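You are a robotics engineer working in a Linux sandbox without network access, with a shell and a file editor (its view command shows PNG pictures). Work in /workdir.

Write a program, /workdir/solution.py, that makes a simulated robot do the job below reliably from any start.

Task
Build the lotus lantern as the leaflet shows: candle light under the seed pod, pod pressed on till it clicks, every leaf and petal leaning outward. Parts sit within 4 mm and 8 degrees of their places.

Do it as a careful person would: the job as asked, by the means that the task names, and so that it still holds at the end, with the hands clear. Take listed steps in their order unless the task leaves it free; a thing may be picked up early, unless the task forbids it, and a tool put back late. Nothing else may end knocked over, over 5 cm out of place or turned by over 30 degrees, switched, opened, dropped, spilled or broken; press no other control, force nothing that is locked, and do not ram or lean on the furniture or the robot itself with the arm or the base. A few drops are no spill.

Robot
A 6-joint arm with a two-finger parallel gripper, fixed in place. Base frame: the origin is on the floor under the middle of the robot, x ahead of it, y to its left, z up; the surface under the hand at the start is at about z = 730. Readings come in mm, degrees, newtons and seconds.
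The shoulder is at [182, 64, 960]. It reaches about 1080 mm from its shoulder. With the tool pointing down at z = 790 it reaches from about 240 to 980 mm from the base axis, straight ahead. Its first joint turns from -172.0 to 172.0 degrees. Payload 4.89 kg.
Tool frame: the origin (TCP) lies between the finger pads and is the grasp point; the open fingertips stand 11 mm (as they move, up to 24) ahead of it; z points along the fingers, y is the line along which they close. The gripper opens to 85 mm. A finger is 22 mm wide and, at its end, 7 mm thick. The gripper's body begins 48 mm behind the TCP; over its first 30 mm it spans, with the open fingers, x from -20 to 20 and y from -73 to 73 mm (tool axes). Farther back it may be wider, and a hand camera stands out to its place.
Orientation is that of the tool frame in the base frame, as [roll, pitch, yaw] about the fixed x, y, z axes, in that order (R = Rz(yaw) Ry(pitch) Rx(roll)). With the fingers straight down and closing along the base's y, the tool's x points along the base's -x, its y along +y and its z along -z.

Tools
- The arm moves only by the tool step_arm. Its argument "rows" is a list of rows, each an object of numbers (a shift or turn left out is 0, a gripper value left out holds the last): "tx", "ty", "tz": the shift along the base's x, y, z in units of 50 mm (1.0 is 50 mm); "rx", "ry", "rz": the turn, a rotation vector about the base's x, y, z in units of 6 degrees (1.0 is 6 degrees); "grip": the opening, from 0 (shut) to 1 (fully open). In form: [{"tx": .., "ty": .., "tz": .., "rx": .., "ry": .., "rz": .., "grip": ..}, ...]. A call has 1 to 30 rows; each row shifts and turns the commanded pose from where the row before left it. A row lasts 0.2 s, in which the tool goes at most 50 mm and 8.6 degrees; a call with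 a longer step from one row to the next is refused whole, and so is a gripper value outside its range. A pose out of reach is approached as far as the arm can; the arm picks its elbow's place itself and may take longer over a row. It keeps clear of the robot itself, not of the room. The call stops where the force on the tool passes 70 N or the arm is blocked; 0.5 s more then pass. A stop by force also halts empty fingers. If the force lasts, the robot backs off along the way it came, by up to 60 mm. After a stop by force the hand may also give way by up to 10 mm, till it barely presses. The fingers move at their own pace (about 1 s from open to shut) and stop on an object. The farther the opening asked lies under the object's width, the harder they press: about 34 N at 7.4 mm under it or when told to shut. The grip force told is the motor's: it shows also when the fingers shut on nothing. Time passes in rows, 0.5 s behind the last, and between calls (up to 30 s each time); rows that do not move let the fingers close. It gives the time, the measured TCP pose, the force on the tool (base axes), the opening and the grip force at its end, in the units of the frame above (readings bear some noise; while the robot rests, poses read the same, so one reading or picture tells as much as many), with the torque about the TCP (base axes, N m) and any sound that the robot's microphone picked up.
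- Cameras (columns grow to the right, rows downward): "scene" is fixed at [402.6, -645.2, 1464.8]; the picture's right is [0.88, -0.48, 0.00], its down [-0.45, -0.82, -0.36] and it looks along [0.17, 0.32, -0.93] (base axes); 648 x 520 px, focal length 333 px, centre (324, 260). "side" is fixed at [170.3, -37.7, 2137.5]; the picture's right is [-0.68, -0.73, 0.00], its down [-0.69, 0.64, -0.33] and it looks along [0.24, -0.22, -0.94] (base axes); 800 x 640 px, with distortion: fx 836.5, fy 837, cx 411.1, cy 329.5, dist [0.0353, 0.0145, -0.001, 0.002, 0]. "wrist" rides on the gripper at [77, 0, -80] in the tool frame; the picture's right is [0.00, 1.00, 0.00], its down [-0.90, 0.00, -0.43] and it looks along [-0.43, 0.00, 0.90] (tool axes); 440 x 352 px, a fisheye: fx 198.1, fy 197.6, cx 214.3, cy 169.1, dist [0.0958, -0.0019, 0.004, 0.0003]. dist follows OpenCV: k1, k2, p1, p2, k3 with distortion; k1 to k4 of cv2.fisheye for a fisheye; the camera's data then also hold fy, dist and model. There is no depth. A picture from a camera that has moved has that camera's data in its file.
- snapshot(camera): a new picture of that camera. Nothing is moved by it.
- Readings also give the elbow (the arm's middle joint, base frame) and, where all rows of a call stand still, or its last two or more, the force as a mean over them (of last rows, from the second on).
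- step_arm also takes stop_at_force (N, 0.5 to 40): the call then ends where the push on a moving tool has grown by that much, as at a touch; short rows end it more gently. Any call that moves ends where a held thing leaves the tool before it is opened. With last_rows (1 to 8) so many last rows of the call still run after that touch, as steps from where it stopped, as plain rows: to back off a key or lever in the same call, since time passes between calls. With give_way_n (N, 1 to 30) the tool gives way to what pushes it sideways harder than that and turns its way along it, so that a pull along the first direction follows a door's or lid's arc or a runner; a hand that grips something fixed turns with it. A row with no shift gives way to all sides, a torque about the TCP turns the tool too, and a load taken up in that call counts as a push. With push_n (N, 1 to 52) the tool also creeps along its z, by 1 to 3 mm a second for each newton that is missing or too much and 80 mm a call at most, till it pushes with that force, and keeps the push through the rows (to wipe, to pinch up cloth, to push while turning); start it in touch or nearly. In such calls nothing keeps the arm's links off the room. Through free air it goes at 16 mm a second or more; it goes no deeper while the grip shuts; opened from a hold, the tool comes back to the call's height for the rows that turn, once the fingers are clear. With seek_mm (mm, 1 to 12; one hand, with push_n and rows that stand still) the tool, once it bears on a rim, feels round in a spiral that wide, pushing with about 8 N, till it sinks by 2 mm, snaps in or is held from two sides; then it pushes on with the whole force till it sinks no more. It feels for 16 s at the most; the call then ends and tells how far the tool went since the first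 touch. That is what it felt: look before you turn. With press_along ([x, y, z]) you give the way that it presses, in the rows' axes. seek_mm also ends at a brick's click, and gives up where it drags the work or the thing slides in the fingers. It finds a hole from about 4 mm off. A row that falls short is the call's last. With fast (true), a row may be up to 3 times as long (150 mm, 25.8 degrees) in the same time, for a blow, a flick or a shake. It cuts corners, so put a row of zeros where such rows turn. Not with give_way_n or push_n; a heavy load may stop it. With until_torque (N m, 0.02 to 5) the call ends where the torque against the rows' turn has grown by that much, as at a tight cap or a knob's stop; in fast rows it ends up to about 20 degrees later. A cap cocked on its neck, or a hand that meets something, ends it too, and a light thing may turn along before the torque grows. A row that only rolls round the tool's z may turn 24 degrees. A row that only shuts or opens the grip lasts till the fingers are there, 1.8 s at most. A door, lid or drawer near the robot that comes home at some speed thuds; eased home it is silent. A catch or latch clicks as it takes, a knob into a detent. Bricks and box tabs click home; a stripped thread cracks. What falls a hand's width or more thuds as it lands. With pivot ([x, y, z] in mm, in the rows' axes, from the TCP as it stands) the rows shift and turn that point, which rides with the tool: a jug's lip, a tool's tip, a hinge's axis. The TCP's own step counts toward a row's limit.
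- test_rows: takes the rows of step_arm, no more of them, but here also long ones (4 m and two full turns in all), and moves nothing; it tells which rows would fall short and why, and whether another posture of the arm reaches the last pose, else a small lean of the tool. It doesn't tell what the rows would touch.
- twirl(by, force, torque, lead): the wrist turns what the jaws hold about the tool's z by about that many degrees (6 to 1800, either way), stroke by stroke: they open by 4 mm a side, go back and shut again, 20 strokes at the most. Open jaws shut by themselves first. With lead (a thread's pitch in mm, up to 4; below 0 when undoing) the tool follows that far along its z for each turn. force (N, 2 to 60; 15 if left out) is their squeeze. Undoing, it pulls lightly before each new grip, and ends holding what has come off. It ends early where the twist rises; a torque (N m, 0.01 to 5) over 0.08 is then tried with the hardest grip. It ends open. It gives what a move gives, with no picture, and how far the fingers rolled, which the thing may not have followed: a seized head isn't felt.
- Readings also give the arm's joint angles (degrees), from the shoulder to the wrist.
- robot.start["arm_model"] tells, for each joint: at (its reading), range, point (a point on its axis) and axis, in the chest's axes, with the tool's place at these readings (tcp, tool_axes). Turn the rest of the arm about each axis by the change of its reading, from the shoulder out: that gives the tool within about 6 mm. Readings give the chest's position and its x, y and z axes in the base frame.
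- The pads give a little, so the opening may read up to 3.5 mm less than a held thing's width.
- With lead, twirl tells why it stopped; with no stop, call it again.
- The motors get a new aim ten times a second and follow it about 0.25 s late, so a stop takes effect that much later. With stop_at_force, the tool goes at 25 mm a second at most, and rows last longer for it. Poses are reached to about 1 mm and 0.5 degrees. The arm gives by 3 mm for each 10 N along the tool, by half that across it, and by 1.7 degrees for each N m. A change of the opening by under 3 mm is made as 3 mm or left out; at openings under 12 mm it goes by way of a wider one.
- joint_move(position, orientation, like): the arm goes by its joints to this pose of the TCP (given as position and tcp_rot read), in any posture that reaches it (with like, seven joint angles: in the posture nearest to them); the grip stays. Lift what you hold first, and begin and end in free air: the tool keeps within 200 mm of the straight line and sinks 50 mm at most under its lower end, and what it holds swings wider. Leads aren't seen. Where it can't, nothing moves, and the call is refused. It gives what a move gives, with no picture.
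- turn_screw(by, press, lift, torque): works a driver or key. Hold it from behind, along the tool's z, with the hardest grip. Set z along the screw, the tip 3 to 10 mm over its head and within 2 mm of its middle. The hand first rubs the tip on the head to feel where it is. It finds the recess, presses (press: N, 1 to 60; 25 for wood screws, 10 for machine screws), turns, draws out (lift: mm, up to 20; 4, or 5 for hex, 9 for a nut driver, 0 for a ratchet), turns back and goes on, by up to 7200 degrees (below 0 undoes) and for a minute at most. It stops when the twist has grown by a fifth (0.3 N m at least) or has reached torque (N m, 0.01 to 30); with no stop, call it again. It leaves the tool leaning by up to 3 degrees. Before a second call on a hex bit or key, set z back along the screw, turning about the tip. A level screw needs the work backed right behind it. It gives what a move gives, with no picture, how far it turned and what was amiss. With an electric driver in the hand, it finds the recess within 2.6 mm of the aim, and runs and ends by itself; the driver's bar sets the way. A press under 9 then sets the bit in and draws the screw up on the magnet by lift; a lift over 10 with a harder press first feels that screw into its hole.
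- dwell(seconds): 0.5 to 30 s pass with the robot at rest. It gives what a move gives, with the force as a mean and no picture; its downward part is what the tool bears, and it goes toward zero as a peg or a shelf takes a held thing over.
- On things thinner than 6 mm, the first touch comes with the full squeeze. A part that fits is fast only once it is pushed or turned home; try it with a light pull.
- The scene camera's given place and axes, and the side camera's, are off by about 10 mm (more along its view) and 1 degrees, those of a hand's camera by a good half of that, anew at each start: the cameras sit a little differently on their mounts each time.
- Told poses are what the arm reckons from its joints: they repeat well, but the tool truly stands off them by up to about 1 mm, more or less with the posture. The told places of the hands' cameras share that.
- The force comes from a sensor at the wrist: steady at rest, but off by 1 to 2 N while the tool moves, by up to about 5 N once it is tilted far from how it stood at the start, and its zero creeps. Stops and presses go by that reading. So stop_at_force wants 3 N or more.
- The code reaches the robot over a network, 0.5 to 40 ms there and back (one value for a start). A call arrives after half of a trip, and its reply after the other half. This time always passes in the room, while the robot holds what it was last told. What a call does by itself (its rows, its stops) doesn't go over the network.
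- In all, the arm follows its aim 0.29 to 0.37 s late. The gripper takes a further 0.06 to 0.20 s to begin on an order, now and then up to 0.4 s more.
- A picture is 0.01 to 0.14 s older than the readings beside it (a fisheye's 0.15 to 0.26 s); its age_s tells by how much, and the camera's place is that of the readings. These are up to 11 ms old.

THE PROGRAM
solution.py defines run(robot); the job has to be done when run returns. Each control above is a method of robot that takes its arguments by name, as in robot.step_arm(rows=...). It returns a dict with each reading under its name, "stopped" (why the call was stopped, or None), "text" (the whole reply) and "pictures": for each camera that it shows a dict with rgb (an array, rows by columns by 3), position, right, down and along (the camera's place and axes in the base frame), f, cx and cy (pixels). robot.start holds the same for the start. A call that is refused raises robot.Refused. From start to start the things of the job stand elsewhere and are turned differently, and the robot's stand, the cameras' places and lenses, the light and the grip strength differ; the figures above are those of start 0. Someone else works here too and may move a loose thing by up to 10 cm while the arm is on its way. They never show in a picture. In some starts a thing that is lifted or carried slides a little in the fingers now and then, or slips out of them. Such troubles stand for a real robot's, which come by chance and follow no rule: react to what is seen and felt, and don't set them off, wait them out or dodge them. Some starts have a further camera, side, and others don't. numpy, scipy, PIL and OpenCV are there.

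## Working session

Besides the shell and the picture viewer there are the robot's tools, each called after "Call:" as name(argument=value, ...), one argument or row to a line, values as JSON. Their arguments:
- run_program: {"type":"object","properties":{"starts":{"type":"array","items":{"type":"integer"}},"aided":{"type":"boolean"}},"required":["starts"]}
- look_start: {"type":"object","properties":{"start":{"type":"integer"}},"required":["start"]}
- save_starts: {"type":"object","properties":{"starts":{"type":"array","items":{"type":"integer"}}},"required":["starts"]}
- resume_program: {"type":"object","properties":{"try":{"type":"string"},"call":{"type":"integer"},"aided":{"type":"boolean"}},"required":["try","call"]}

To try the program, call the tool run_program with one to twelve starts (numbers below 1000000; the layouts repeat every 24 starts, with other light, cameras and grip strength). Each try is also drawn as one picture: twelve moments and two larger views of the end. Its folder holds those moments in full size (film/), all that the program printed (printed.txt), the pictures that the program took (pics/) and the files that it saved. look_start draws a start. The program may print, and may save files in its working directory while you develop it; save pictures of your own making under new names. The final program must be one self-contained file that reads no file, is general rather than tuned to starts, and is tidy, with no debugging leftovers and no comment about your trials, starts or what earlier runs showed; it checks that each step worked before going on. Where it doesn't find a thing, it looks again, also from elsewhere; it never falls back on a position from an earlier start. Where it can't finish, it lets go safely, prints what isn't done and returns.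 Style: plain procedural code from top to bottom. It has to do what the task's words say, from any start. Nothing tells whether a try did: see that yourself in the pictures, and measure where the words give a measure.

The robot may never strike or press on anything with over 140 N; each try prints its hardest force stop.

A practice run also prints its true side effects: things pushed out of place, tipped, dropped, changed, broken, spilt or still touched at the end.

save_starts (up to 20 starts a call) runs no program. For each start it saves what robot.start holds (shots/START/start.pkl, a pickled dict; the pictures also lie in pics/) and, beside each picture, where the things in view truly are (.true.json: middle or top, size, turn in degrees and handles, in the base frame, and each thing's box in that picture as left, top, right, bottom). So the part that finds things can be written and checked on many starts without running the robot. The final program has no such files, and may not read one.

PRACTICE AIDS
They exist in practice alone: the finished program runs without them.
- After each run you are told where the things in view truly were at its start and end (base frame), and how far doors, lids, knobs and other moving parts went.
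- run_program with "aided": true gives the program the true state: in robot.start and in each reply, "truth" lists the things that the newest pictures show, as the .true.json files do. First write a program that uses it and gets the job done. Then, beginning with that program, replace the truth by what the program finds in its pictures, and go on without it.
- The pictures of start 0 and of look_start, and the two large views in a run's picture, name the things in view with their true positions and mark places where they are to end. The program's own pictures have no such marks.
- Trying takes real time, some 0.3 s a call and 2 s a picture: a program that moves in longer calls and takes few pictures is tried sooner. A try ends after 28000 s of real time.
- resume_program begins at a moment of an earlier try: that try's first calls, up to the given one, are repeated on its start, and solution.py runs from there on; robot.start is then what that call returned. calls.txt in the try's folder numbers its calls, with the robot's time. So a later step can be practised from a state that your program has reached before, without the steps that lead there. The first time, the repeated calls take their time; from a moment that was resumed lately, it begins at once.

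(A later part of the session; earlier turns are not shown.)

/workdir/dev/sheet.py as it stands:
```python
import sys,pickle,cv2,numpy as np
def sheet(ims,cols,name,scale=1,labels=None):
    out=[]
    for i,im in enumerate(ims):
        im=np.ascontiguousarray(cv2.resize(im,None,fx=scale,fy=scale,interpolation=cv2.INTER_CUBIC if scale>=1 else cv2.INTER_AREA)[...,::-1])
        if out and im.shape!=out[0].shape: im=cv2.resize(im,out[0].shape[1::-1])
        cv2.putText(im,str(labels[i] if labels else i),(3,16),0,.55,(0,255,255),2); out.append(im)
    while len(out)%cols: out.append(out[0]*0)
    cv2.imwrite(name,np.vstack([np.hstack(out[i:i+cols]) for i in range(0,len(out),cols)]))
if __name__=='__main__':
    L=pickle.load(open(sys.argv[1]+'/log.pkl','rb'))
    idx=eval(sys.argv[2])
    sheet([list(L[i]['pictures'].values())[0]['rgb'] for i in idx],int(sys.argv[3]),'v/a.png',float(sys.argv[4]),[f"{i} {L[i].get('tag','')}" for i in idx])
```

```bash
cd /workdir; cat src/f_plan.py
```

```text
# ---------------------------------------------------------------- keeping clear

CAMERA_BALLS = np.array([(82.0, 0.0, -92.0), (50.0, 0.0, -105.0)])
ROOM = 4.0  # the least angle to keep from a joint's limit
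TIGHT = 0.8  # the least room for the fingers
PLAY = 0.5  # how much less will do where a part is set down
HOVER = 55.0  # how far over its goal the hand stops to look
MOST_LEAN = 78.0  # of the hand, from straight down


def hand_gap(tool, width, cloud):
    """How near the hand comes to the points; its upper parts are taken as a little larger than they are."""
    points = (cloud - tool[:3, 3]) @ tool[:3, :3]
    points = points[(points[:, 2] < finger_tip(width) + 15) & (np.abs(points[:, 1]) < 90)]
    least = min(np.linalg.norm(points - ball, axis=1).min(initial=49) - 34 for ball in CAMERA_BALLS)
    across, flat = np.abs(points[:, 0]), np.c_[np.abs(points[:, 1]), points[:, 2]]
    for (half, outline), extra in zip(hand_pieces(width), (0, 0, 0, 1.5, 0, 3)):
        near = (across < half + 15) & (np.abs(flat - outline.mean(0)) < np.ptp(outline, axis=0) / 2 + 18).all(1)
        if near.any():
            normals = unit(np.roll(outline, -1, 0) - outline)[:, ::-1] * (-1, 1)
            beside = (flat[near] @ normals.T - (outline * normals).sum(1)).max(1)
            least = min(least, np.maximum(beside, across[near] - half).min() - extra)
    return least


def finger_ends(tools, widths):
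    """Points on the ends of both fingers, for each tool pose with its opening."""
    spots = grid([-11, 0, 11], [0, 7], [0]) + np.stack([0 * widths, widths / 2, finger_tip(widths)], -1)[..., None, :]
    return apply_all(tools, np.concatenate([spots, spots * (1, -1, 1)], -2))


def body_height(tools):
    """How high the hand's body and camera are above the bench."""
    body = np.vstack([grid([-38, 38], [-42, 42], [-63]), grid([-14, 14], [-65, 65], [-28])])
    return np.minimum(apply_all(tools, body)[..., 2].min(-1), apply_all(tools, CAMERA_BALLS)[..., 2].min(-1) - 32) - TABLE


def arm_room(job, tools):
    """The arm's room at tool poses: to its joints' limits in degrees, or to the bench and tall things in mm."""
    _, room, bends = posture(tools)
    links = np.concatenate([bends, apply_all(tools, np.array([(0.0, 0.0, -170.0)]))], -2)
    spots = np.concatenate([links[..., 1:, :] + share * (links[..., :-1, :] - links[..., 1:, :]) for share in (0, .2, .5)], -2)
    away = np.minimum(job["tall"].query(spots, distance_upper_bound=110)[0], spots[..., 2] - TABLE - 25)
    return np.minimum(room, away.min(-1) - 68)


def reach_room(job, tools):
    """The arm's room at tool poses that it comes to from above."""
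    return np.minimum(arm_room(job, tools), posture(shift(z=HOVER) @ tools)[1] + ROOM - 2)


def fixed_things(job):
    return job["fixtures"] + [thing("base", job["base"])]


def everything(job, but=None):
    return fixed_things(job) + [part for part in job["parts"] if part is not but]


def loose_parts(job):
    return [part for part in job["parts"] if "seat" not in part]


def seated_petals(job):
    return [part for part in job["parts"] if "seat" in part and part["kind"] in RINGS]


def spacing(part, other):
    return other["tree"].query(part["cloud"][::3])[0].min()


def on_lantern(job, part):
    return any(spacing(part, other) < 6 for other in seated_petals(job))


def note_tall_things(job):
    """What the arm has to pass over or round. The other kit's place, beyond its stand, counts as taken."""
    clouds = [each["cloud"][::5] for each in everything(job)]
    for stand in job["fixtures"][2:3]:
        side = np.sign(apply(inverse(job["bench"]), stand["centre"])[1])
        clouds.append(apply(stand["pose"], block((-200, 80, 0), (200, 400, 240), 20.0) * (1, side, 1)))
    cloud = np.vstack(clouds)
    job["tall"] = cKDTree(cloud[cloud[:, 2] > TABLE + 25])


def cloud_near(things, point, reach):
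    cloud = np.vstack([each["cloud"] for each in things] + [np.zeros((0, 3))])
    away = np.linalg.norm(cloud - point, axis=1)
    return cloud[(away < reach) & ((away < 110) | (cloud[:, 2] > TABLE + 20))]


def lantern(job, places):
    """Parts as they sit in the lantern, for (kind, number) of their places."""
    return [thing(kind, job["base"] @ seat(kind, number) @ turn(y=SAG * (kind in RINGS)), seat=number)
            for kind, number in places]


def covered(cloud, things, way):
    """Whether a part's points would meet one of the things if they were moved that way."""
    flat = np.eye(3) - np.outer(way, way) / (way @ way)
    tree = cKDTree(cloud @ flat)
    for other in things:
        away, nearest = tree.query(other["cloud"] @ flat, distance_upper_bound=2.0)
        ahead = (other["cloud"][np.isfinite(away)] - cloud[nearest[np.isfinite(away)]]) @ unit(way)
        if np.sum((ahead > 1) & (ahead < 130)) > max(4, 0.5 * len(ahead)):
            return True
    return False


def ways_out(job, part, around):
    """The free ways to lift a part off: straight up and, on or under the lantern's petals, slanting outward."""
    others, offset = [each for each in around if each["kind"] in COUNTS], (part["centre"] - job["base"][:3, 3]) * (1, 1, 0)
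    if not covered(part["cloud"], [each for each in others if "seat" in each or "seat" not in part], UP):
        yield UP
    if "seat" not in part and np.linalg.norm(offset) < 200 and seated_petals(job):
        for out, up in ((0.5, 1.0), (1.1, 0.9), (1.4, 0.5), (1.5, 0.2)):
            for swerve in (0, -40, 40):
                way = out * apply(turn(z=swerve), unit(offset)) + up * UP
                if not covered(part["cloud"] + UP, around, way) and not covered(part["cloud"] + HOVER * way, others, UP):
                    yield way


# ---------------------------------------------------------------- choosing a grip

EASY = 6.0  # the most that a grip may cost to be taken without more ado


def grip_family(outline, frame, flaw, rolls, skews, offsets, depths):
    """Ways to close on an outline about along a frame's y: tool poses in the part's frame, widths, and how poor each is."""
    tilt, side, roll, skew, offset, depth = grid(np.arange(-172, 181, 8), [0, 180], rolls, skews, offsets, depths).T
    axes = np.eye(6)
    tools = frame @ motions(np.outer(180 - tilt, axes[4])) @ motions(np.outer(roll, axes[3])) @ motions(np.outer(side + skew, axes[5]))
    spots = outline @ tools[:, :3, :3]
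    touches = [np.einsum("nk,nki->ni", softmax(sign * spots[..., 1], axis=1), spots) for sign in (4, -4)]
    middle, (aside, across, ahead) = np.mean(touches, 0), np.abs(touches[0] - touches[1]).T / 2
    tools[:, :3, 3] = np.einsum("nij,nj->ni", tools[:, :3, :3], middle + np.c_[offset, 0 * depth, ahead + depth - finger_tip(2 * across)])
    margin, slant = 11 - np.abs(offset) - aside, np.degrees(np.arctan2(np.hypot(aside, ahead), across))
    poor = flaw - 0.6 + 6 / np.clip(margin - 1, 2, depth) + 3.5 / depth + 0.05 * np.abs(offset) + slant ** 2 * across / 4000 + side / 450
    return [each[margin > 2.5] for each in (tools, 2 * across, poor)]


def possible_grips(kind):
    """Grips that are good for fitting a part, and all that will carry it.

    A petal is fitted rim to rim, where it is widest. It may also be carried askew, by its tab, or pinched flat.
    """
    shape, square, sides = SHAPES[kind], np.eye(4), grid([0], [-1, 1], [0])
    widest = shape["grip"] + shape["width"] / 2 * sides
    if kind not in RINGS:
        return dict.fromkeys(("fit", "carry"), grip_family(widest, square, 0, [0], [0], [0, -5, 5], [6, 10, 15]))
    rim, normal, flat = shape["rim"][0], shape["blade"][:3, 0], turn(z=90)
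    families = [grip_family(widest, square, 0, [0, -7, 7], [0], [0, -2, 2, -4, 4, -5.5, 5.5, -7, 7], [2.5, 3.3, 4.2, 5.5, 7]),
                grip_family(rim, square, 0.5, np.arange(-24, 25, 8), [0], [0, -5, 5, -8, 8], [2.8, 5])]
    families += [grip_family(rim, turn(*sign * angle * normal), 0.7, np.arange(-16, 17, 8), [0], [0, -3, 3, -6, 6], [3, 6])
                 for angle in ((12, 24, 36, 48) if kind == "green" else (9, 18)) for sign in (-1, 1)]
    families += [grip_family(z * UP + TAB[1] * sides, square, 0.5, np.arange(-30, 31, 15), [0], [0], [2.5, 4, 6]) for z in (1, 7, 13)]
    pinches = [(shape["grip"] + normal + (shape["width"] / 2 - 4) * side, shape["blade"] @ flat) for side in sides] + [(11 * UP, flat)]
    families += [grip_family(point + apply(frame, TAB[0] * sides), frame, 2, np.arange(-24, 25, 12), [0], [0], [2.5, 6, 11])
                 for point, frame in pinches]
    return {"fit": families[0], "carry": [np.concatenate(each) for each in zip(*families)]}


def leaning(tools):
    return np.degrees(np.arccos(np.clip(-tools[..., 2, 2], -1, 1)))


def over_bench(tools, widths):
    """Which of the tool poses point downward and keep the hand off the bench."""
    fit = leaning(tools) < MOST_LEAN
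    fit[fit] = (finger_ends(tools[fit], widths[fit])[..., 2].min(-1) > TABLE) & (body_height(tools[fit]) > 4)
    return fit


def grip_costs(job, tools, widths, obstacles, beyond=np.inf):
    """How awkward tool poses are: infinite where the hand plainly has no room, and at least beyond where the arm hasn't."""
    costs, widths = np.full(tools.shape[:-2], np.inf), np.broadcast_to(widths, tools.shape[:-2])
    fit = over_bench(tools, widths)
    for spare, rise in ((1, 0), (2, 5), (2, 11), (10, 9)):
        ends = finger_ends(tools[fit], widths[fit] + spare) + rise * UP
        fit[fit] = np.isinf(obstacles.query(ends, distance_upper_bound=1.7)[0]).all(-1)
    for centres, radius in ((grid([0], [-52, 52], [-74]), 12), (np.array([(0, 0, -100), CAMERA_BALLS[0]]), 33)):
        fit[fit] = np.isinf(obstacles.query(apply_all(tools[fit], centres), distance_upper_bound=radius)[0]).all(-1)
    room = reach_room(job, tools[fit])
    costs[fit] = (leaning(tools[fit]) / 45) ** 3 + np.where(room > ROOM, 1.5 * ramp(room, 20, ROOM), beyond + (ROOM - room) / 8)
    return costs


def way_off(tool, way):
    """The way nearest to a given one that keeps a part in the middle between the open fingers."""
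    return np.linalg.norm(way) * unit(way - (way @ tool[:3, 1]) * tool[:3, 1])


def hand_room(tool, width, own, around, way=UP):
    """The room for the hand to come, close on a part and lift it (or the reverse), and the best opening for that."""
    room = 5.0
    for rise in (0, 15, 35, 60):
        room = min(room, hand_gap(shift(*rise * way) @ tool, width, around))
        if room < TIGHT - PLAY:
            return room, None
    openings, off = width + np.array([3.5, 6.0, 10.0, 15.0]), way_off(tool, way)
    rooms = [min(hand_gap(tool, opening, around) + 1.2, 1.2 * hand_gap(tool, opening, own)) for opening in openings]
    opening, room = openings[np.argmax(rooms)], min(room, max(rooms))
    for stop in [12 * off, 35 * off] + [HOVER * off + rise * UP for rise in (0, 25, 50) if way is not UP]:
        lifted = shift(*stop) @ tool
        room = min(room, hand_gap(lifted, opening, around) + 1.2, 1.2 * hand_gap(lifted, opening, own), 40 * off[2])
    return room, opening


def crowding(room):
    return np.where(room < TIGHT, np.inf, 5 * ramp(room, 5, TIGHT) ** 3)


def apart(tools, tool):
    """About how far the hand's parts lie from each other in two poses."""
    return np.linalg.norm((tools - tool)[..., :3, :] * (40, 40, 40, 1), axis=(-1, -2))


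def tried_before(job, poses):
    """Extra costs for poses like those aimed at before without getting a part into the lantern."""
    return sum(3.5 * ramp(apart(poses, tried), 60, 10) for tried in job["tried"])


def choose_grip(job, part, purpose, goals, around, way, goal_costs=0.0):
    """The best grip to lift a part off that way that also lets it be set down at one of the goal poses, or None."""
    kind, poses = part["kind"], part["pose"][None]
    if not len(goals):
        return None
    if kind not in RINGS:
        spins = np.arange(0, 180, 15) if abs(poses[0, 2, 2]) > 0.95 else [heading(poses[0, 2])]
        poses = level_poses(poses[0], [0], [0], spins)
    possible = over_bench(goals[0] @ GRIPS[kind][purpose][0], GRIPS[kind][purpose][1])
    grips, widths, poor = (each[possible] for each in GRIPS[kind][purpose])
    takes = poses[:, None] @ grips
    take_costs = grip_costs(job, takes, widths, tree_near(around, part["centre"], 160)) + poor
    usable = np.argsort(take_costs.min(0))[:min(1000, np.isfinite(take_costs).any(0).sum())]
    if not len(usable):
        return None
    grips, widths, tools = grips[usable], widths[usable], (takes[:, usable], goals[:, None] @ grips[usable])
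    end_costs = grip_costs(job, tools[1], widths, tree_near(around, goals[0, :3, 3], 230)) + np.reshape(goal_costs, (-1, 1))
    costs = take_costs[:, usable] + tried_before(job, tools[0]), end_costs + tried_before(job, tools[1])
    # The room at both ends is worked out only for the grips that still look best; it also tells about their neighbours.
    extras, openings, clouds = [np.zeros_like(cost) for cost in costs], ({}, {}), {}
    while len(openings[0]) + len(openings[1]) < 700:
        sums = costs[0] + extras[0], costs[1] + extras[1]
        totals = sums[0].min(0) + sums[1].min(0)
        grip = totals.argmin()
        if np.isinf(totals[grip]):
            break
        ends = [(each[:, grip].argmin(), grip) for each in sums]
        if ends[0] in openings[0] and ends[1] in openings[1]:
            return {"tool": tools[0][ends[0]], "width": widths[grip], "opening": openings[0][ends[0]],
                    "held": inverse(grips[grip]), "purpose": purpose, "cost": sums[0][ends[0]], "way": way}
        end = int(ends[0] in openings[0])
        row, tool = ends[end][0], tools[end][ends[end]]
        if (end, row) not in clouds:
            own = apply((poses, goals)[end][row], SHAPES[kind]["cloud"])
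            clouds[end, row] = own, cloud_near(around, tool[:3, 3], 210)
        room, openings[end][ends[end]] = hand_room(tool, widths[grip], *clouds[end, row], UP if end else way)
        unlike = apart(tools[end][row], tool) + np.abs(widths - widths[grip])
        similar = crowding(max(room + PLAY * end, -1.2) + 0.3 * unlike)
        similar[[other for at, other in openings[end] if at == row and other != grip]] = 0
        extras[end][row] = np.maximum(extras[end][row], similar)
    return None


def choose_goal(job, goals, extras=0.0):
    """The goal pose at which the part in the hand is best set down, with the opening to let it go, or None."""
    kind, held = job["load"]
    tools, around, best = goals @ inverse(held), everything(job), (np.inf, None)
    room = reach_room(job, tools)
    costs = extras + np.where((room > ROOM - 2) & (body_height(tools) > 0), 1.5 * ramp(room, 20, ROOM), np.inf)
    costs += np.linalg.norm(goals[:, :3, 3] - job["tool"][:3, 3], axis=1) / 150 + tried_before(job, tools)
    costs += np.abs(posture(tools)[0][:, 5] - posture(job["tool"])[0][5]) / 400
    for number in np.argsort(costs):
        if costs[number] < best[0]:
            clouds = apply(goals[number], SHAPES[kind]["cloud"]), cloud_near(around, tools[number, :3, 3], 210)
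            room, opening = hand_room(tools[number], job["width"], *clouds)
            if costs[number] + crowding(room + 1.2) < best[0]:
                best = costs[number] + crowding(room + 1.2), (number, opening or job["width"] + 3.5)
    return best[1]


def bare_places(job, part, count):
    """Free spots on the bench near a part, well within reach and away from the lantern, the other kit and the wall."""
    cells = job["bare"].data[::3]
    cells = cells[job["bare"].query_ball_point(cells, 70, return_length=True) > 150]
    cells = cells[job["table"].find_simplex((cells[:, None] + circle(65, 0, 12))[..., :2]).min(1) >= 0]
    others = cKDTree(np.vstack([each["cloud"][::3, :2] for each in everything(job, part)]))
    room, reach = others.query(cells[:, :2])[0], np.linalg.norm(cells[:, :2] - AXIS[:2], axis=1)
    costs = np.linalg.norm(cells - part["centre"], axis=1)
    costs += 12 * np.maximum(85 - room, 0) + np.interp(reach, [200, 320, 440, 740, 900, 1200], [3000, 600, 0, 0, 900, 9000])
    costs[(room < 60) | (np.linalg.norm(cells - job["base"][:3, 3], axis=1) < 230)] = np.inf
    for fixture, berth in zip(job["fixtures"][2:4], (130, 200)):
        costs[np.isfinite(fixture["tree"].query(cells, distance_upper_bound=berth)[0])] = np.inf
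    places, most = [], costs.min(initial=np.inf) + 700
    while len(places) < count and (costs < most).any():
        places.append(np.r_[cells[costs.argmin(), :2], TABLE])
        costs[np.linalg.norm(cells - places[-1], axis=1) < 80] = np.inf
    return places


def resting_poses(kind, places, attitude):
    """Poses in which a part touches the bench at the places, turned every way."""
    shape = SHAPES[kind]
    lowest = apply(attitude, shape["cloud"])[:, 2].min()
    attitude = shift(*-apply(attitude, shape["centre"])[:2], -lowest) @ attitude
    return np.reshape([level_poses(shift(*place), [0], [0], np.arange(0, 360, 30)) for place in places], (-1, 4, 4)) @ attitude


def handy_poses(job, part):
    """Ways to lay a part down on the bare bench, the best first: each has poses, and how unhandy they are for the next grip.

    A petal that lies overturned or on edge can't be laid flat at once; it is stood up so that it tips over the right way.
    """
    kind, shape = part["kind"], SHAPES[part["kind"]]
    if kind not in RINGS:
        attitudes = [(shape["rest"], [0]), (turn(y=88), [-45])]
    elif part["pose"][2, :3] @ shape["rest"][2, :3] > 0.2:
        attitudes = [(shape["rest"], [12, 38]), (turn(y=-30) @ shape["rest"], [])]
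    else:
        attitudes = [(turn(y=tip) @ shape["rest"], []) for tip in (0, -35, 35, -52, 52, -66, 66)]
        attitudes.append((shape["overturned"], [60, 75]))
    if kind in RINGS and abs(part["pose"][2, 1]) > 0.4:
        attitudes.insert(1, (turn(x=np.copysign(52, part["pose"][2, 1])) @ shape["rest"], []))
    places, ways = bare_places(job, part, 4), []
    for attitude, tilts in attitudes:
        poses = resting_poses(kind, places, attitude)
        extras = 5 * ramp(apart(poses, part["pose"]), 100, 30)
        for side, tilt in enumerate(tilts):
            grip = shift(*shape["grip"]) @ turn(y=180 - tilt) @ turn(z=180 * side) @ shift(z=-18)
            extras += 3 * (reach_room(job, poses @ grip) < ROOM + 1)
        ways.append((poses, extras))
    return ways


def choose_carry(job, part, around):
    """The best way to take a part and lay it down handier, or None."""
    best, handy = None, handy_poses(job, part)
    for way in ways_out(job, part, around):
        for goals, _ in handy:
            plan = choose_grip(job, part, "carry", goals, around, way)
            if plan and (not best or plan["cost"] < best["cost"] - 1):
                best = plan
            if best and best["cost"] < EASY:
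                return best
    return best


# ---------------------------------------------------------------- pushing a petal free

FARTHEST = 1070.0  # nothing is pushed farther from the arm's axes than this


def room_maps(cloud, corner, heights):
    """For each height, a map in mm from a corner: how far each spot is from what stands there, and below zero inside it."""
    maps = []
    for height in heights:
        free = np.ones((600, 600), np.uint8)
        free[tuple(np.round(cloud - corner)[np.abs(cloud[:, 2] - height - 9) < 7, :2].astype(int).T)] = 0
        free = cv2.morphologyEx(free, cv2.MORPH_OPEN, np.ones((9, 9)))
        maps.append(cv2.distanceTransform(free, cv2.DIST_L2, 5) - cv2.distanceTransform(1 - free, cv2.DIST_L2, 5))
    return np.array(maps)


def ways_to_push(part):
    """Points on a lying petal's edge, level ways to push there, and their risks.

    A slanted push may slip, and then drives the petal square to its edge; far out, that must not be away from the arm.
    """
    shape, pose, away = SHAPES[part["kind"]], part["pose"], part["centre"] - AXIS
    points, _, outward = np.hstack([shape["rim"][:, 2::4], shape["tab"][:, [1, 4, 7, 10, 13]] * (-1, 1, 1)])
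    points, outward = np.vstack([points, shape["rim"][0, -1] * (1, 0, 1)]), np.vstack([outward, shape["rib"][1, -1]])
    pushes = []
    for point, out in zip(np.maximum(apply(pose, points), (-np.inf, -np.inf, TABLE + 3)), outward):
        square = unit(-pose[:3, :3] @ out * (1, 1, 0))
        risk = 6 * ramp(np.linalg.norm(away), 1000, 1080) * max(square @ unit(away) + 0.4, 0)
        pushes += [(point, apply(turn(z=slant), square), risk + abs(slant) / 30, "push")
                   for slant in (0, -20, 20) + (-40, 40) * bool(out[2] < -0.99)]
    return pushes


def ways_to_drag(part):
    """Points in the hollow of a petal that lies flat on the bench, and ways to drag it by them. Downhill, fingers slip."""
    shape, pose = SHAPES[part["kind"]], part["pose"]
    if pose[2, :3] @ shape["rest"][2, :3] < 0.985 or part["cloud"][:, 2].min() > TABLE + 3:
        return []
    points, tangents, _ = shape["rib"][:, [1, 2, 4, 6]]
    return [(point, way, 0.0, "drag") for point, along in zip(apply(pose, points), tangents @ pose[:3, :3].T)
            for way in circle(1, 0, 16) if (way @ along) * along[2] > 0.4 * abs(along[2]) - 0.04]


def push_courses(job, part, cloud):
    """How a lying petal goes when pushed or dragged, sliding along what it meets.

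    Gives for each course the point touched, the petal's motions by 5 mm, the risk, and which of the two it is.
    """
    shape, (points, ways, risks, sorts) = SHAPES[part["kind"]], map(np.array, zip(*ways_to_push(part) + ways_to_drag(part)))
    middle, outline = apply(part["pose"], 0.7 * shape["centre"]), apply(part["pose"], np.vstack([shape["rim"][0], shape["tab"][0]]))
    heights, levels = np.unique(3 * np.round(outline[:, 2] / 3), return_inverse=True)
    maps = room_maps(cloud, middle - 300, heights)

    def room(frames):
        x, y, _ = np.moveaxis(np.round(apply_all(frames, outline - middle) - middle + 300).astype(int), -1, 0)
        return maps[levels, x, y]

    spins = np.cross(points - middle, ways) * np.outer(sorts == "push", UP) / 33 ** 2
    steps = 5 * np.c_[ways, np.degrees(spins)] / np.linalg.norm(ways + np.cross(spins, points - middle), axis=1, keepdims=True)
    aside, twist = grid(np.arange(-4, 5), np.arange(-8, 9, 2)).T
    steps = [motions(step + np.c_[np.outer(aside, np.cross(UP, way)), np.outer(twist, UP)]) for step, way in zip(steps, ways)]
    frames, going, courses = [np.array([shift(*middle)] * len(ways))], True, []
    base, berth = job["base"][:3, 3], 190 if seated_petals(job) else 0
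    for count in range(1, 19):
        trials = frames[-1][:, None] @ np.array(steps)
        squeeze = np.maximum(np.minimum(room(shift(*middle)), 0) - room(trials), 0).max(-1)
        best = np.arange(len(ways)), (3 * squeeze + np.hypot(aside, twist / 2)).argmin(1)
        frames.append(trials[best])
        risks += 0.04 + 0.04 * np.hypot(aside, twist / 2)[best[1]]
        going &= (squeeze[best] < 2.2) & (frames[-1][:, 0, 0] > 0.4)
        going &= job["table"].find_simplex(apply_all(frames[-1], outline - middle)[..., :2]).min(1) >= 0
        going &= np.linalg.norm(frames[-1][:, :3, 3] - AXIS, axis=1) < max(np.linalg.norm(middle - AXIS) + 4, FARTHEST)
        going &= np.linalg.norm(frames[-1][:, :3, 3] - base, axis=1) > min(np.linalg.norm(middle - base) - 2, berth)
        if count in (2, 4, 7, 12, 18):
            courses += [(points[k], np.array(frames)[:, k] @ shift(*-middle), risks[k], sorts[k]) for k in np.flatnonzero(going)]
    return courses


def grip_troubles(job, kind, poses, obstacles):
    """How hard a part would be to take in poses that differ by level motions: low where many good grips are open."""
    grips, widths, poor = GRIPS[kind]["carry"]
    some = np.random.default_rng(3).permutation(np.flatnonzero(over_bench(poses[0] @ grips, widths) & (poor < 5)))[:300]
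    costs = np.array([grip_costs(job, pose @ grips[some], widths[some] + 4, obstacles, 3.0) + poor[some] for pose in poses])
    places = apply_all(poses, SHAPES[kind]["centre"][None])[:, 0]
    tall = cKDTree(np.vstack([each["cloud"][::3, :2] for each in job["fixtures"][:4]]))
    return (2 * ramp(obstacles.query(places)[0], 65, 20) + 8 * ramp(tall.query(places[:, :2])[0], 120, 0)
            + 6 * ramp(np.linalg.norm(places - AXIS, axis=1), 850, 1150) - np.log(np.exp(-costs).sum(1) + 1e-5))


def fingertip_poses():
    """Poses of the shut hand, leaning and turned every way, that put the lowest part of its fingertips at the origin."""
    lean, toward, spin = grid([3, 16, 28, 38, 46, 54, 62], np.arange(0, 360, 20), np.arange(0, 360, 45)).T
    axes = np.eye(6)
    tools = motions(np.outer(toward, axes[5])) @ motions(np.outer(180 + lean, axes[4])) @ motions(np.outer(spin, axes[5]))
    ends = finger_ends(tools, np.zeros(len(tools)))
    lowest = ends[..., 2].min(1, keepdims=True)
    weights = np.exp((lowest - ends[..., 2]) / 3)
    tools[:, :3, 3] = -np.c_[np.einsum("nk,nki->ni", weights, ends[..., :2]) / weights.sum(1, keepdims=True), lowest]
    return tools


def push_start(job, part, sort, point, path, obstacles, cloud):
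    """The best pose of the shut hand for pushing or dragging a part by a point along a path of shifts, and its cost."""
    depths, back = np.unique(np.minimum([3.0, 6.0, 12.0], point[2] - TABLE - 0.8)), -unit(path[1])
    if sort == "drag":
        depths, back = np.array([8.0]), UP
    tools = np.vstack([shift(*point - depth * UP) @ FINGERTIP_POSES for depth in depths])
    costs = sum(grip_costs(job, shift(*stop + 12 * back) @ tools, 0.0, obstacles) for stop in path[[0, -1]])
    costs += np.repeat(5 / depths, len(FINGERTIP_POSES)) + 0.5 * np.abs(tools[:, 2, 0] * tools[:, 2, 1]) + tried_before(job, tools)
    for number in np.argsort(costs)[:min(40, np.isfinite(costs).sum())]:
        starts = (shift(*away * back) @ tools[number] for away in range(5, 40, 3))
        tool = next((start for start in starts if hand_gap(start, 0.0, part["cloud"]) > 2.5), None)
        if tool is not None and arm_room(job, tool) > ROOM - 2 and all(hand_gap(shift(*stop) @ tool, 0.0, cloud) > 1.2 for stop in path):
            if all(hand_room(shift(*stop) @ tool, 0.0, cloud[:0], cloud)[1] for stop in path[[0, -1]]):
                return costs[number], tool
    return np.inf, None


def lifting_cost(job, part, around):
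    """How poor the best grip is that lifts a part straight up."""
    free = next(ways_out(job, part, around), None) is UP
    plan = free and choose_grip(job, part, "carry", part["pose"][None], around, UP)
    return np.clip(plan["cost"] - 4, 0, 6) if plan else 7


def choose_push(job, part, around):
    """The best way to push or drag a lying petal to where it is easier to take, or None. The plan tells by how much it is."""
    kind = part["kind"]
    if kind not in RINGS or part["pose"][2, 2] > 0.95 or on_lantern(job, part):
        return None
    obstacles, cloud = tree_near(around, part["centre"], 210), cloud_near(around, part["centre"], 260)
    courses = push_courses(job, part, cloud)
    ends = np.array([course[-1] @ part["pose"] for _, course, _, _ in courses] + [part["pose"]])
    troubles = grip_troubles(job, kind, ends, obstacles) + ([risk for _, _, risk, _ in courses] + [0])
    troubles[:-1] += (tried_before(job, ends) + 1.5 * ramp(apart(ends, part["pose"]), 50, 10))[:-1]
    present, best, looked = troubles[-1] + lifting_cost(job, part, around), None, 0
    for number in np.argsort(troubles[:-1]):
        if looked >= 25 or present - troubles[number] < (best["gain"] + 0.3 if best else -6):
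            break
        point, course, _, sort = courses[number]
        path = apply_all(course, point[None])[:, 0] - point
        cost, tool = push_start(job, part, sort, point, path, obstacles, cloud)
        if tool is not None:
            looked += 1
            gain = present - troubles[number] - cost / 2 - lifting_cost(job, thing(kind, ends[number]), around)
            if not best or gain > best["gain"]:
                best = {"purpose": "push", "tool": tool, "opening": 0.0, "path": path + 3 * unit(path[1]),
                        "on top": sort == "drag", "end": ends[number], "gain": gain}
    return best


FINGERTIP_POSES = fingertip_poses()
GRIPS = {kind: possible_grips(kind) for kind in COUNTS}
```

```bash
cd /workdir; cat dev/hooks.py dev/lab.py dev/ed.py dev/make.sh; cat dev/t73.py | head -40
```

```text
# ======== DEV HOOKS
import os, pickle, time, sys, traceback
np.set_printoptions(precision=1, suppress=True, linewidth=200); cv2.setNumThreads(1)
OUT = open('out.txt', 'w'); D = {'call': 0, 'time': 0, 'depth': 0, 'job': None}; REC = open('rec.pkl', 'wb')
def say(*a): print('%4d %4.0f' % (D['call'], D['time']), ' ' * D['depth'], *a, file=OUT, flush=True)
def rec(tag, **k):
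    job = D['job']
    pickle.dump(dict(k, tag=tag, call=D['call'], parts=[(p['kind'], p['pose'], p.get('seat')) for p in job['parts']], fixtures=[(p['kind'], p['pose']) for p in job['fixtures']],
                     **{n: job.get(n) for n in ('base', 'eye', 'bench', 'load', 'tool', 'aim', 'width', 'wood', 'balance', 'tried', 'pushes', 'misses', 'opening', 'floor', 'focus', 'fresh')}), REC); REC.flush()
class Spy:
    def __init__(s, r): s.r = r; s.start = r.start; s.Refused = r.Refused
    def __getattr__(s, n):
        def f(**k):
            if D['time'] > D.get('limit', 4500): raise TimeoutError
            D['call'] += 1; r = getattr(s.r, n)(**k); D['time'] = r.get('time_s', D['time'])
            h = [l for l in r['text'].split('\n') if 'heard' in l or 'out of reach' in l]
            if r.get('stopped') or h: say('!!', (r.get('stopped') or '')[:110], [x[:100] for x in h], r.get('contact_force'), r.get('gripper_width'))
            if n == 'snapshot' and r.get('truth'): D['truth'] = r['truth']
            return r
        return f
def desc(p):
    job = D['job']; c = apply(inverse(job['bench']), p['centre'])
    return '%s(%d,%d,z%d r%d t%d)' % (p['kind'], *c, np.hypot(*(p['centre'] - AXIS)[:2]), np.degrees(np.arccos(np.clip(p['pose'][2, 2], -1, 1))))
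def pdesc(pl):
    if 'held' not in pl: return 'push' + 'D' * int(pl['on top']) + ' %s n%d lean%d' % ((pl['path'][-1] @ D['job']['bench'][:3, :2]).round(), len(pl['path']), np.degrees(np.arccos(-pl['tool'][2, 2])))
    g = inverse(pl['held']); return '%s c%.1f w%.0f o%.0f lean%d t%d%s' % (pl['purpose'], pl['cost'], pl['width'], pl['opening'], np.degrees(np.arccos(-pl['tool'][2, 2])), np.degrees(np.arctan2(g[0, 2], -g[2, 2])), 'T' * int(g[0, 0] > 0))
def hook(name, before=None, after=None, indent=0):
    f = globals()[name]
    def g(*a, **k):
        loc = {}
        def tr(frame, ev, arg):
            if frame.f_code is not f.__code__: return None
            loc['frame'] = frame; sys.settrace(None)
        m = before(*a, **k) if before else None
        D['depth'] += indent; sys.settrace(tr)
        r = f(*a, **k)
        D['depth'] -= indent
        if after: after(r, dict(loc.pop('frame').f_locals), m)
        return r
    globals()[name] = g
def setjob(job, reply): D['job'] = job
hook('take_reading', setjob)
def a_look(r, l, m): r['call'] = D['call']; rec('look')
hook('look', None, a_look)
hook('calibrate', None, lambda r, l, m: say('calibrate %.2f' % r, D['job']['base'][:3, 3]))
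hook('find_table', None, lambda r, l, m: rec('table', bare=D['job']['bare'].data))
def a_upd(r, l, m):
    P = D['job']['parts']; far = lambda A, B: [p for p in A if not any(q['kind'] == p['kind'] and gap(q['pose'], p['pose'], [(0, 0, 0), SHAPES[p['kind']]['centre']]) < 7 and ('seat' in p) == ('seat' in q) for q in B)]
    new, gone = far(P, m), far(m, P)
    if new or gone: say('parts', len(P), 'new', ['%s %.2f' % (desc(p), p.get('merit', 9)) for p in new if len(new) < 9 or p.get('merit', 9) < 1.1], 'gone', [desc(p) for p in gone], 'doubted', len(l['doubted']))
    rec('update', views=[v['call'] for v in l['views']], middle=l['middle'], half=l['half'])
hook('update_parts', lambda job, *a, **k: list(job['parts']), a_upd)
def b_task(job, part, plan): say('TASK', desc(part), pdesc(plan), 'm%.2f' % part.get('merit', 0), 'cpu%d' % time.process_time()); rec('task', part=(part['kind'], part['pose']), plan=plan)
hook('do_task', b_task, None, 1)
hook('approach', None, lambda r, l, m: say('approach', r is not None, 'q%.2f s%.1f' % (l['seen']['quality'], l['seen']['shown']) if 'seen' in l else '', l['seen']['centre'] - l['part']['centre'] if 'seen' in l else ''))
hook('take', lambda *a: D.update(w=None), lambda r, l, m: say('take', r, 'w', D.get('w')))
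hook('held_back', None, lambda r, l, m: D.update(hb='%s@%.1f' % (r, l['step'])))
hook('push', None, lambda r, l, m: say('pushed at %.1f load %.1f went %.0f of %.0f' % (l['height'], l['load'], np.linalg.norm(l.get('stop', 0)), np.linalg.norm(l['path'][-1]))))
hook('drag', None, lambda r, l, m: say('dragged at %.1f left %d of %d' % (l['height'], len(l['stops']), len(l['path'])), l.get('force')))
hook('set_grip', None, lambda r, l, m: D.update(w=D['job']['width']) if not D.get('w') else None)
def a_see(r, l, m):
    d = inverse(m) @ D['job']['load'][1]; rec('load', prior=m)
    say(' load q%.2f/k%.2f' % (l['quality'], l['kept']), d[:3, 3], turn_between(np.eye(4), d))
hook('see_load', lambda job, v, m=0: job['load'][1], a_see)
hook('track_base', None, lambda r, l, m: say(' base q%.2f n%d' % (l['quality'], l['shown'].sum()), l['moved'][[0, 1, 5]]))
def b_press(job, kind, home): D['press'] = (home, [])
def a_press(r, l, m): say('press', r, ' '.join('%.1f:%.0f' % (z, f[2] - l['zero'][2]) for z, f in D.pop('press')[1][1:]), 'aside', l['aside'], D.pop('hb', ''))
hook('press_home', b_press, a_press)
hook('send', None, lambda r, l, m: D['press'][1].append((D['job']['tool'][2, 3] - D['press'][0][2, 3], D['job']['force'])) if 'press' in D else None)
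hook('route', None, lambda r, l, m: say('ROUTE cost %.0f air %.0f arm %.0f' % (l['best'][0], air_room(D['job'], l['tools']).min(), arm_room(D['job'], l['tools']).min())) if l['best'][0] > 500 else None)
hook('fit_load', None, lambda r, l, m: say('FIT', r, l['kind'], l['choice'] and (l['numbers'][l['choice'][0]], round(float(l['choice'][1]), 1))))
hook('choose_rest', None, lambda r, l, m: say('PUT', l['choice'] and (float(l['extras'][l['choice'][0]]), round(float(l['choice'][1]), 1)), desc(thing(l['part']['kind'], r[0]))))
hook('tap_around', None, lambda r, l, m: say('TAP', r, l['count'], (l['spot'] - l['start'])[:3, 3] @ l['start'][:3, :3]))
hook('open_lantern', None, lambda r, l, m: say('OPEN', r and desc(r[0])))
hook('search_lantern', lambda job, p: say('SEARCH LANTERN'))
def a_second(r, l, m):
    p = l['part']
    if 'seat' in p:
        off = inverse(D['job']['base'] @ seat(p['kind'], p['seat'])) @ r['pose']; ok = r['shown'] < .35 or (r['quality'] > .3 and sits_right(D['job'], r, p['seat']))
        D.setdefault('sits', []).append('%s%d q%.2f s%.1f d%.1f a%.0f%s' % (p['kind'][:2], p['seat'], r['quality'], r['shown'], np.linalg.norm(apply(off, 12 * UP) - 12 * UP), np.degrees(np.arccos(min(1, off[2, 2]))), '' if ok else ' BAD'))
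hook('second_look', None, a_second)
hook('check_lantern', None, lambda r, l, m: (say('CHECK', r, ' | '.join(D.pop('sits', []))), rec('check', views=[v['call'] for v in l['views']])))
hook('survey', lambda job, s: (say('SURVEY', [desc(p) for p in loose_parts(job)]), rec('survey')))
def a_rack(r, l, m):
    g = gap(r['pose'], l['rack']['pose'], [(140, 0, 0), (-140, 0, 0)])
    if g > 3 or l['quality'] < .45: say('rack', l['kind'], 'moved %.1f q%.2f' % (g, l['quality']))
hook('track_rack', None, a_rack)
hook('find_base_again', None, lambda r, l, m: say('BASE AGAIN', r))
_run = run
def run(robot):
    try: _run(Spy(robot))
    except Exception: say(traceback.format_exc()); print('CRASH')
    import resource; say('END cpu%d mem%d' % (time.process_time(), resource.getrusage(0).ru_maxrss / 1024))
import sys,pickle,glob,time,os; sys.path.insert(0,'/workdir/dev')
os.environ['OPENBLAS_NUM_THREADS']='1'
from sheet import sheet
for f in sorted(glob.glob('/workdir/src/*.py')): exec(compile(open(f).read(),f,'exec'))
np.set_printoptions(precision=2,suppress=True,linewidth=170); cv2.setNumThreads(1)
def survey(n):
    d=glob.glob(f'/workdir/runs/00[78]_start{n}')[0]; L=pickle.load(open(d+'/log.pkl','rb')); s=pickle.load(open(d+'/start.pkl','rb'))
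    job={}; s.setdefault('text',''); take_reading(job,s); job['eye']=inverse(job['tool'])@make_view(s['pictures']['wrist'])['pose']; V=[]
    for l in L[:-1]:
        take_reading(job,l['state']); v=make_view(l['pictures']['wrist']); v.update(tool=job['tool'],width=job['width'],tag=l['tag']); V.append(v)
    T={}
    for l in [s]+L:
        for t in l.get('truth') or []: T[(t['name'],)+tuple(t['centre'])]=t
    job['truth']=list(T.values()); job['start']=s
    return job,V
def overlay(v,sets,scale=3,crop=None,at=None):
    im=cv2.resize(v['rgb'],None,fx=scale,fy=scale,interpolation=cv2.INTER_CUBIC)
    for X,col in sets:
        u=(project(v,X)+.5)*scale-.5
        for a in u:
            if abs(a).max()<1e4: cv2.circle(im,(int(round(a[0])),int(round(a[1]))),1,col,-1)
    if crop:
        c=u.mean(0) if at is None else project(v,np.array(at,float))*scale; im=cv2.getRectSubPix(im,crop,(float(int(c[0])),float(int(c[1]))))
    return im
def calibrated(n):
    job,V=survey(n); job['eye'],job['base']=pickle.load(open('/workdir/dev/cal.pkl','rb'))[n]
    for v in V: mount(job,v)
    return job,V
def true_parts(job):
    out=[]
    for t in job['truth']:
        k=t['name'].split()[0]; c=SHAPES[k]['cloud']; mid=(c.min(0)+c.max(0))/2
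        out.append({'kind':k,'pose':shift(*t['centre'])@turn(z=t['yaw'])@turn(y=t['tilt'])@shift(*-mid),'t':t,'mid':mid})
    return out
def surveyed(n):
    job,V=calibrated(n); measure_wood(job,V[3:8]); [read_colours(job,v) for v in V]
    job['bench'],F=pickle.load(open('/workdir/dev/fix.pkl','rb'))[n]; job['fixtures']=[thing(*f) for f in F]; find_table(job,V)
    return job,V
def compare(job,parts):
    out=[]
    for t in true_parts(job):
        c=np.array(t['t']['centre']); P=[p for p in parts if p['kind']==t['kind']]
        if not P: out.append((t,None,np.full(5,99))); continue
        p=min(P,key=lambda p:np.linalg.norm(apply(p['pose'],t['mid'])-c)); R=p['pose']
        out.append((t,p,np.r_[apply(R,t['mid'])-c,((heading(R[:3,0])-t['t']['yaw']+180)%360-180)*abs(R[2,2]),np.degrees(np.arccos(R[2,2]))-t['t']['tilt']]))
    return out
def wire(v,k,pose): return np.vstack([silhouette(v,apply(pose,SHAPES[k]['hulls'][-1]),3.5)[0]]+([apply(pose,SHAPES[k][z][0]) for z in('rim','rib')] if k in RINGS else []))
def add_wall(job):
    F=job['fixtures']
    if len(F)==6: F.insert(3,thing('wall',F[2]['pose']@shift(y=-np.sign(apply(inverse(job['bench']),F[2]['centre'])[1])*STAND_TO_WALL)))
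def world(n):
    f=f'/workdir/dev/world{n}.pkl'
    if not os.path.exists(f):
        job,V=surveyed(n); job.pop('start'); pickle.dump(job,open(f,'wb'))
    job=pickle.load(open(f,'rb')); job['fixtures']=[thing(t['kind'],t['pose']) for t in job['fixtures']]
    job['parts']=[thing(k,pose if k in RINGS else shift(*apply(pose,SHAPES[k]['centre'])[:2],730),merit=s) for k,pose,s,q in pickle.load(open(f'/workdir/dev/parts{n}.pkl','rb'))[0]]
    job['tried']=[]; job['pushes']=job['misses']=0; job['focus']=job['tool'][:3,3]; add_wall(job); note_tall_things(job); return job
def describe(job,p):
    c=apply(inverse(job['bench']),p['centre']); return '%s(%d,%d,z%d r%d roll%d)'%(p['kind'],*c,np.hypot(*(p['centre']-AXIS)[:2]),np.degrees(np.arcsin(p['pose'][2,1])))
import json
def records(run):
    f=open(f'/workdir/runs/{run}/rec.pkl','rb'); R=[]
    try:
        while 1: R.append(pickle.load(f))
    except EOFError: return R
import functools; records=functools.cache(records)
def picture(run,call):
    F=sorted(glob.glob(f'/workdir/runs/{run}/pics/*_wrist.png'),key=lambda f:int(os.path.basename(f).split('_')[0])); C=[r['call'] for r in records(run) if r['tag']=='look']
    return cv2.imread(F[C.index(call)-len(C)])[...,::-1].copy()
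def state(run,call,tag=None):
    R=records(run); r=[r for r in R if r['call']<=call and tag in (None,r['tag'])][-1]; job={'misses':0}|dict(r)
    job['parts']=[thing(k,p,**({} if s is None else {'seat':s})) for k,p,s in r['parts']]; job['fixtures']=[thing(*f) for f in r['fixtures']]
    for t in R:
        if t['tag']=='table': job['bare']=cKDTree(t['bare']); job['table']=Delaunay(cv2.convexHull(t['bare'][:,:2].astype(np.float32))[:,0])
    add_wall(job); note_tall_things(job); job['R']=R; job['run']=run; return job
def getview(job,call):
    r=[r for r in job['R'] if r['call']==call and r['tag']=='look'][0]; p=json.load(open(f"/workdir/runs/{job['run']}/pics/000_wrist.json")); p['rgb']=picture(job['run'],call)
    v=make_view(p); v.update(tool=r['tool'],width=r['width'],call=call); return read_colours(job,mount(job,v))
def near_part(job,x,y): return min(loose_parts(job),key=lambda p:np.linalg.norm(apply(inverse(job['bench']),p['centre'])[:2]-(x,y)))
def topmap(job,centre,half=220,px=400,extra=()):
    im=np.full((px,px,3),90,np.uint8); col={'green':(0,200,0),'pink':(255,100,180),'white':(255,255,255),'base':(0,90,60),'leaflet':(200,200,150),'candle':(255,0,0),'pod':(255,220,0)}
    def uv(X): return (((np.atleast_2d(X)-centre)[:,[1,0]]*-1/half+1)*px/2).astype(int)
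    for t in everything(job):
        for u in uv(t['cloud']): cv2.circle(im,tuple(map(int,u)),1,col.get(t['kind'],(160,110,40)),-1)
    for X,c in extra:
        for u in uv(X): cv2.circle(im,tuple(map(int,u)),2,c,-1)
    cv2.line(im,(px//2,px//2),tuple(map(int,uv(AXIS)[0])),(0,0,0),1)
    return im
def with_locals(f,*a,**k):
    loc={}
    def tr(fr,e,x):
        if fr.f_code is f.__code__: loc['f']=fr; sys.settrace(None)
    sys.settrace(tr); r=f(*a,**k); return r,loc['f'].f_locals
import re
def sub(f, a, b, n=1):
    s=open(f).read(); assert s.count(a)>=1, (f,a); assert n==0 or s.count(a)==n,(f,a,s.count(a)); open(f,'w').write(s.replace(a,b))
def cut(f, start, end, new):
    s=open(f).read(); i=s.index(start); j=s.index(end,i+1) if end else len(s); open(f,'w').write(s[:i]+new+s[j:])
#!/bin/bash
cd /workdir; cat src/*.py > solution.py; [ "$1" = final ] || cat dev/hooks.py "$@" >> solution.py; python3 -m py_compile solution.py && wc -l solution.py
import time; t=time.time()
from lab import *
print(time.time()-t,{k:[len(v[p][0]) for p in v] for k,v in GRIPS.items()})
def show(job,pl,k):
    if not pl: return print(None)
    g=inverse(pl['held']); print(pl['purpose'],'c%.1f w%.1f o%.1f lean%.0f'%(pl['cost'],pl['width'],pl['opening'],leaning(pl['tool'])),'y',g[:3,1],'z',g[:3,2],'tip',apply(g,finger_tip(pl['width'])*UP),pl['way'])
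def at(run,call):
    job=state(run,call,'task'); job['load']=None; job['tried']=[]; k,pose=job['part']; p=min(job['parts'],key=lambda q:np.linalg.norm(q['pose']-pose)); return job,p
if __name__=='__main__':
  for run,call in [('019_start322',1053),('019_start315',185),('019_start315',280),('019_start315',479),('019_start315',549),('019_start315',736),('019_start315',769),('019_start316',161),('018_start307',412),('019_start332',310),('019_start321',1268)]:
    job,p=at(run,call); t=time.time(); print(run,call,describe(job,p),end=' '); pl=choose_carry(job,p,everything(job,p)); print('%.1fs'%(time.time()-t),end=' '); show(job,pl,p['kind'])
```

```bash
cd /workdir; awk '$1>=1020 && $1<=1110' runs/019_start322/out.txt | cut -c1-260; grep -n "SURVEY\|SEARCH" runs/019_start322/out.txt | cut -c1-200; cat dev/t67.py; cat dev/t71.py
```

```text
1026 1500  TASK white(-279,-296,z6 r713 t71) fit c3.2 w41 o56 lean27 t44T m1.81 cpu91
1029 1508   approach True q0.88 s1.0 [0.2 0.3 0. ]
1035 1516    load q0.89/k0.52 [-0.2 -0.1  0.2] [-0.6  0.5  0.4]
1035 1516   take True w 40.8
1036 1521   !! stopped in row 17: the held thing left the tool; the commanded pose is now the measured one [] [-0.5, 0.5, -1.1] 26.5
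1037 1522   FIT False white (0, 55.8)
1043 1531   parts 20 new ['white(45,-216,z17 r861 t98) 1.02'] gone [] doubted 0
1053 1543    base q0.95 n439 [-0.1 -0.6 -0. ]
1053 1543   CHECK True ca0 q0.00 s0.0 d0.0 a0 | po0 q0.78 s0.5 d0.4 a0 | gr2 q0.92 s0.4 d1.0 a3 | gr1 q0.92 s0.3 d1.1 a3 | gr3 q0.72 s0.3 d0.9 a3 | gr0 q0.81 s0.3 d0.9 a3 | pi3 q0.85 s0.7 d0.5 a3 | pi7 q0.95 s0.8 d1.2 a3 | pi5 q0.92 s0.9 d1.1 a3 | pi1 q0.94 s1
1053 1543  TASK white(45,-216,z17 r861 t98) push [19.  9.] n5 lean2 m1.02 cpu96
1055 1549   approach False q0.27 s0.3 [-0.1 -0.2 -0. ]
1061 1557   parts 19 new [] gone ['white(45,-216,z17 r861 t98)'] doubted 0
1061 1557  SURVEY ['white(-219,-53,z6 r555 t72)', 'white(-230,175,z6 r417 t71)', 'white(-272,40,z6 r452 t71)']
1101 1610  TASK white(-219,-54,z7 r555 t71) fit c4.1 w41 o56 lean19 t52T m1.68 cpu103
1103 1614   approach True q0.73 s1.0 [ 0.1  0.3 -0. ]
1109 1622    load q0.80/k0.61 [ 0.  -0.1  0.4] [-0.3  0.8  0. ]
1109 1622   take True w 40.8
259:1061 1557  SURVEY ['white(-219,-53,z6 r555 t72)', 'white(-230,175,z6 r417 t71)', 'white(-272,40,z6 r452 t71)']
299:1241 1823  SURVEY []
300:1275 1866  SEARCH LANTERN
640:2463 3632  SURVEY []
641:2497 3678  SURVEY []
642:2531 3720  SEARCH LANTERN
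724:2806 4152  SURVEY []
725:2840 4196  SURVEY []
726:2874 4242  SEARCH LANTERN
from lab import *
run=sys.argv[1]; a,b=map(int,sys.argv[2:4]); C=[r['call'] for r in records(run) if r['tag']=='look' and a<=r['call']<=b]; print(C)
ims=[picture(run,c) for c in C]
for c,i in zip(C,ims): cv2.putText(i,str(c),(5,20),0,.6,(255,255,0),2)
while len(ims)%3: ims.append(0*ims[0])
cv2.imwrite('/tmp/o.png',np.vstack([np.hstack(ims[i:i+3]) for i in range(0,len(ims),3)])[...,::-1])
from lab import *
run='019_start322'; job=state(run,1053,'task'); k,pose=job['part']; p=thing(k,pose); ims=[]
job['parts']=[q for q in job['parts'] if np.linalg.norm(q['centre']-p['centre'])>1]
print(pose.round(2))
for c in (1039,1041,1043,1057,1059,1061):
    v=getview(job,c); u=project(v,p['centre']); crop=lambda im: cv2.resize(cv2.getRectSubPix(im.astype(np.float32),(110,110),tuple(map(float,u))),None,fx=2,fy=2)
    g=lambda m: np.dstack([crop(v['maps'][m])*1.27+127]*3)
    a=overlay(v,[(wire(v,k,pose),(255,0,0))],2,(220,220),p['centre'])
    ims.append(np.vstack([a,g('white'),g('pale'),g('edge')]))
    t=tones(sample(cv2.GaussianBlur(v['rgb'],(0,0),.6),project(v,apply(pose,SHAPES[k]['pattern'][3][2]))))-job['wood']; print(c,t.mean(0),likeness([v],SHAPES[k],pose[None]))
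for V in ((1039,1041,1043),(1057,1059,1061)):
    s=second_look(job,[getview(job,c) for c in V],p); print(s['quality'],s['merit'],s['shown'],oddness(SHAPES[k],s['pose'][None],job['base']))
cv2.imwrite('/tmp/o.png',np.hstack(ims).astype(np.uint8)[...,::-1])
```

```bash
cd /workdir/dev; python3 t71.py
```

```text
[[  -0.35    0.1    -0.93  781.75]
 [  -0.69    0.65    0.33 -555.17]
 [   0.64    0.75   -0.16  747.28]
 [   0.      0.      0.      1.  ]]
1039 [-0.    0.2   0.09] [0.39]
1041 [-0.03  0.14  0.01] [0.17]
1043 [0.01 0.22 0.11] [0.33]
1057 [-0.03  0.12  0.1 ] [0.14]
1059 [-0.02  0.14  0.12] [0.19]
1061 [-0.01  0.19 -0.03] [0.21]
0.8384965093232355 1.0454359934502195 0.9259259259259259 [0.08]
0.8281162044056858 0.9333592599612414 0.9259259259259259 [0.08]
```

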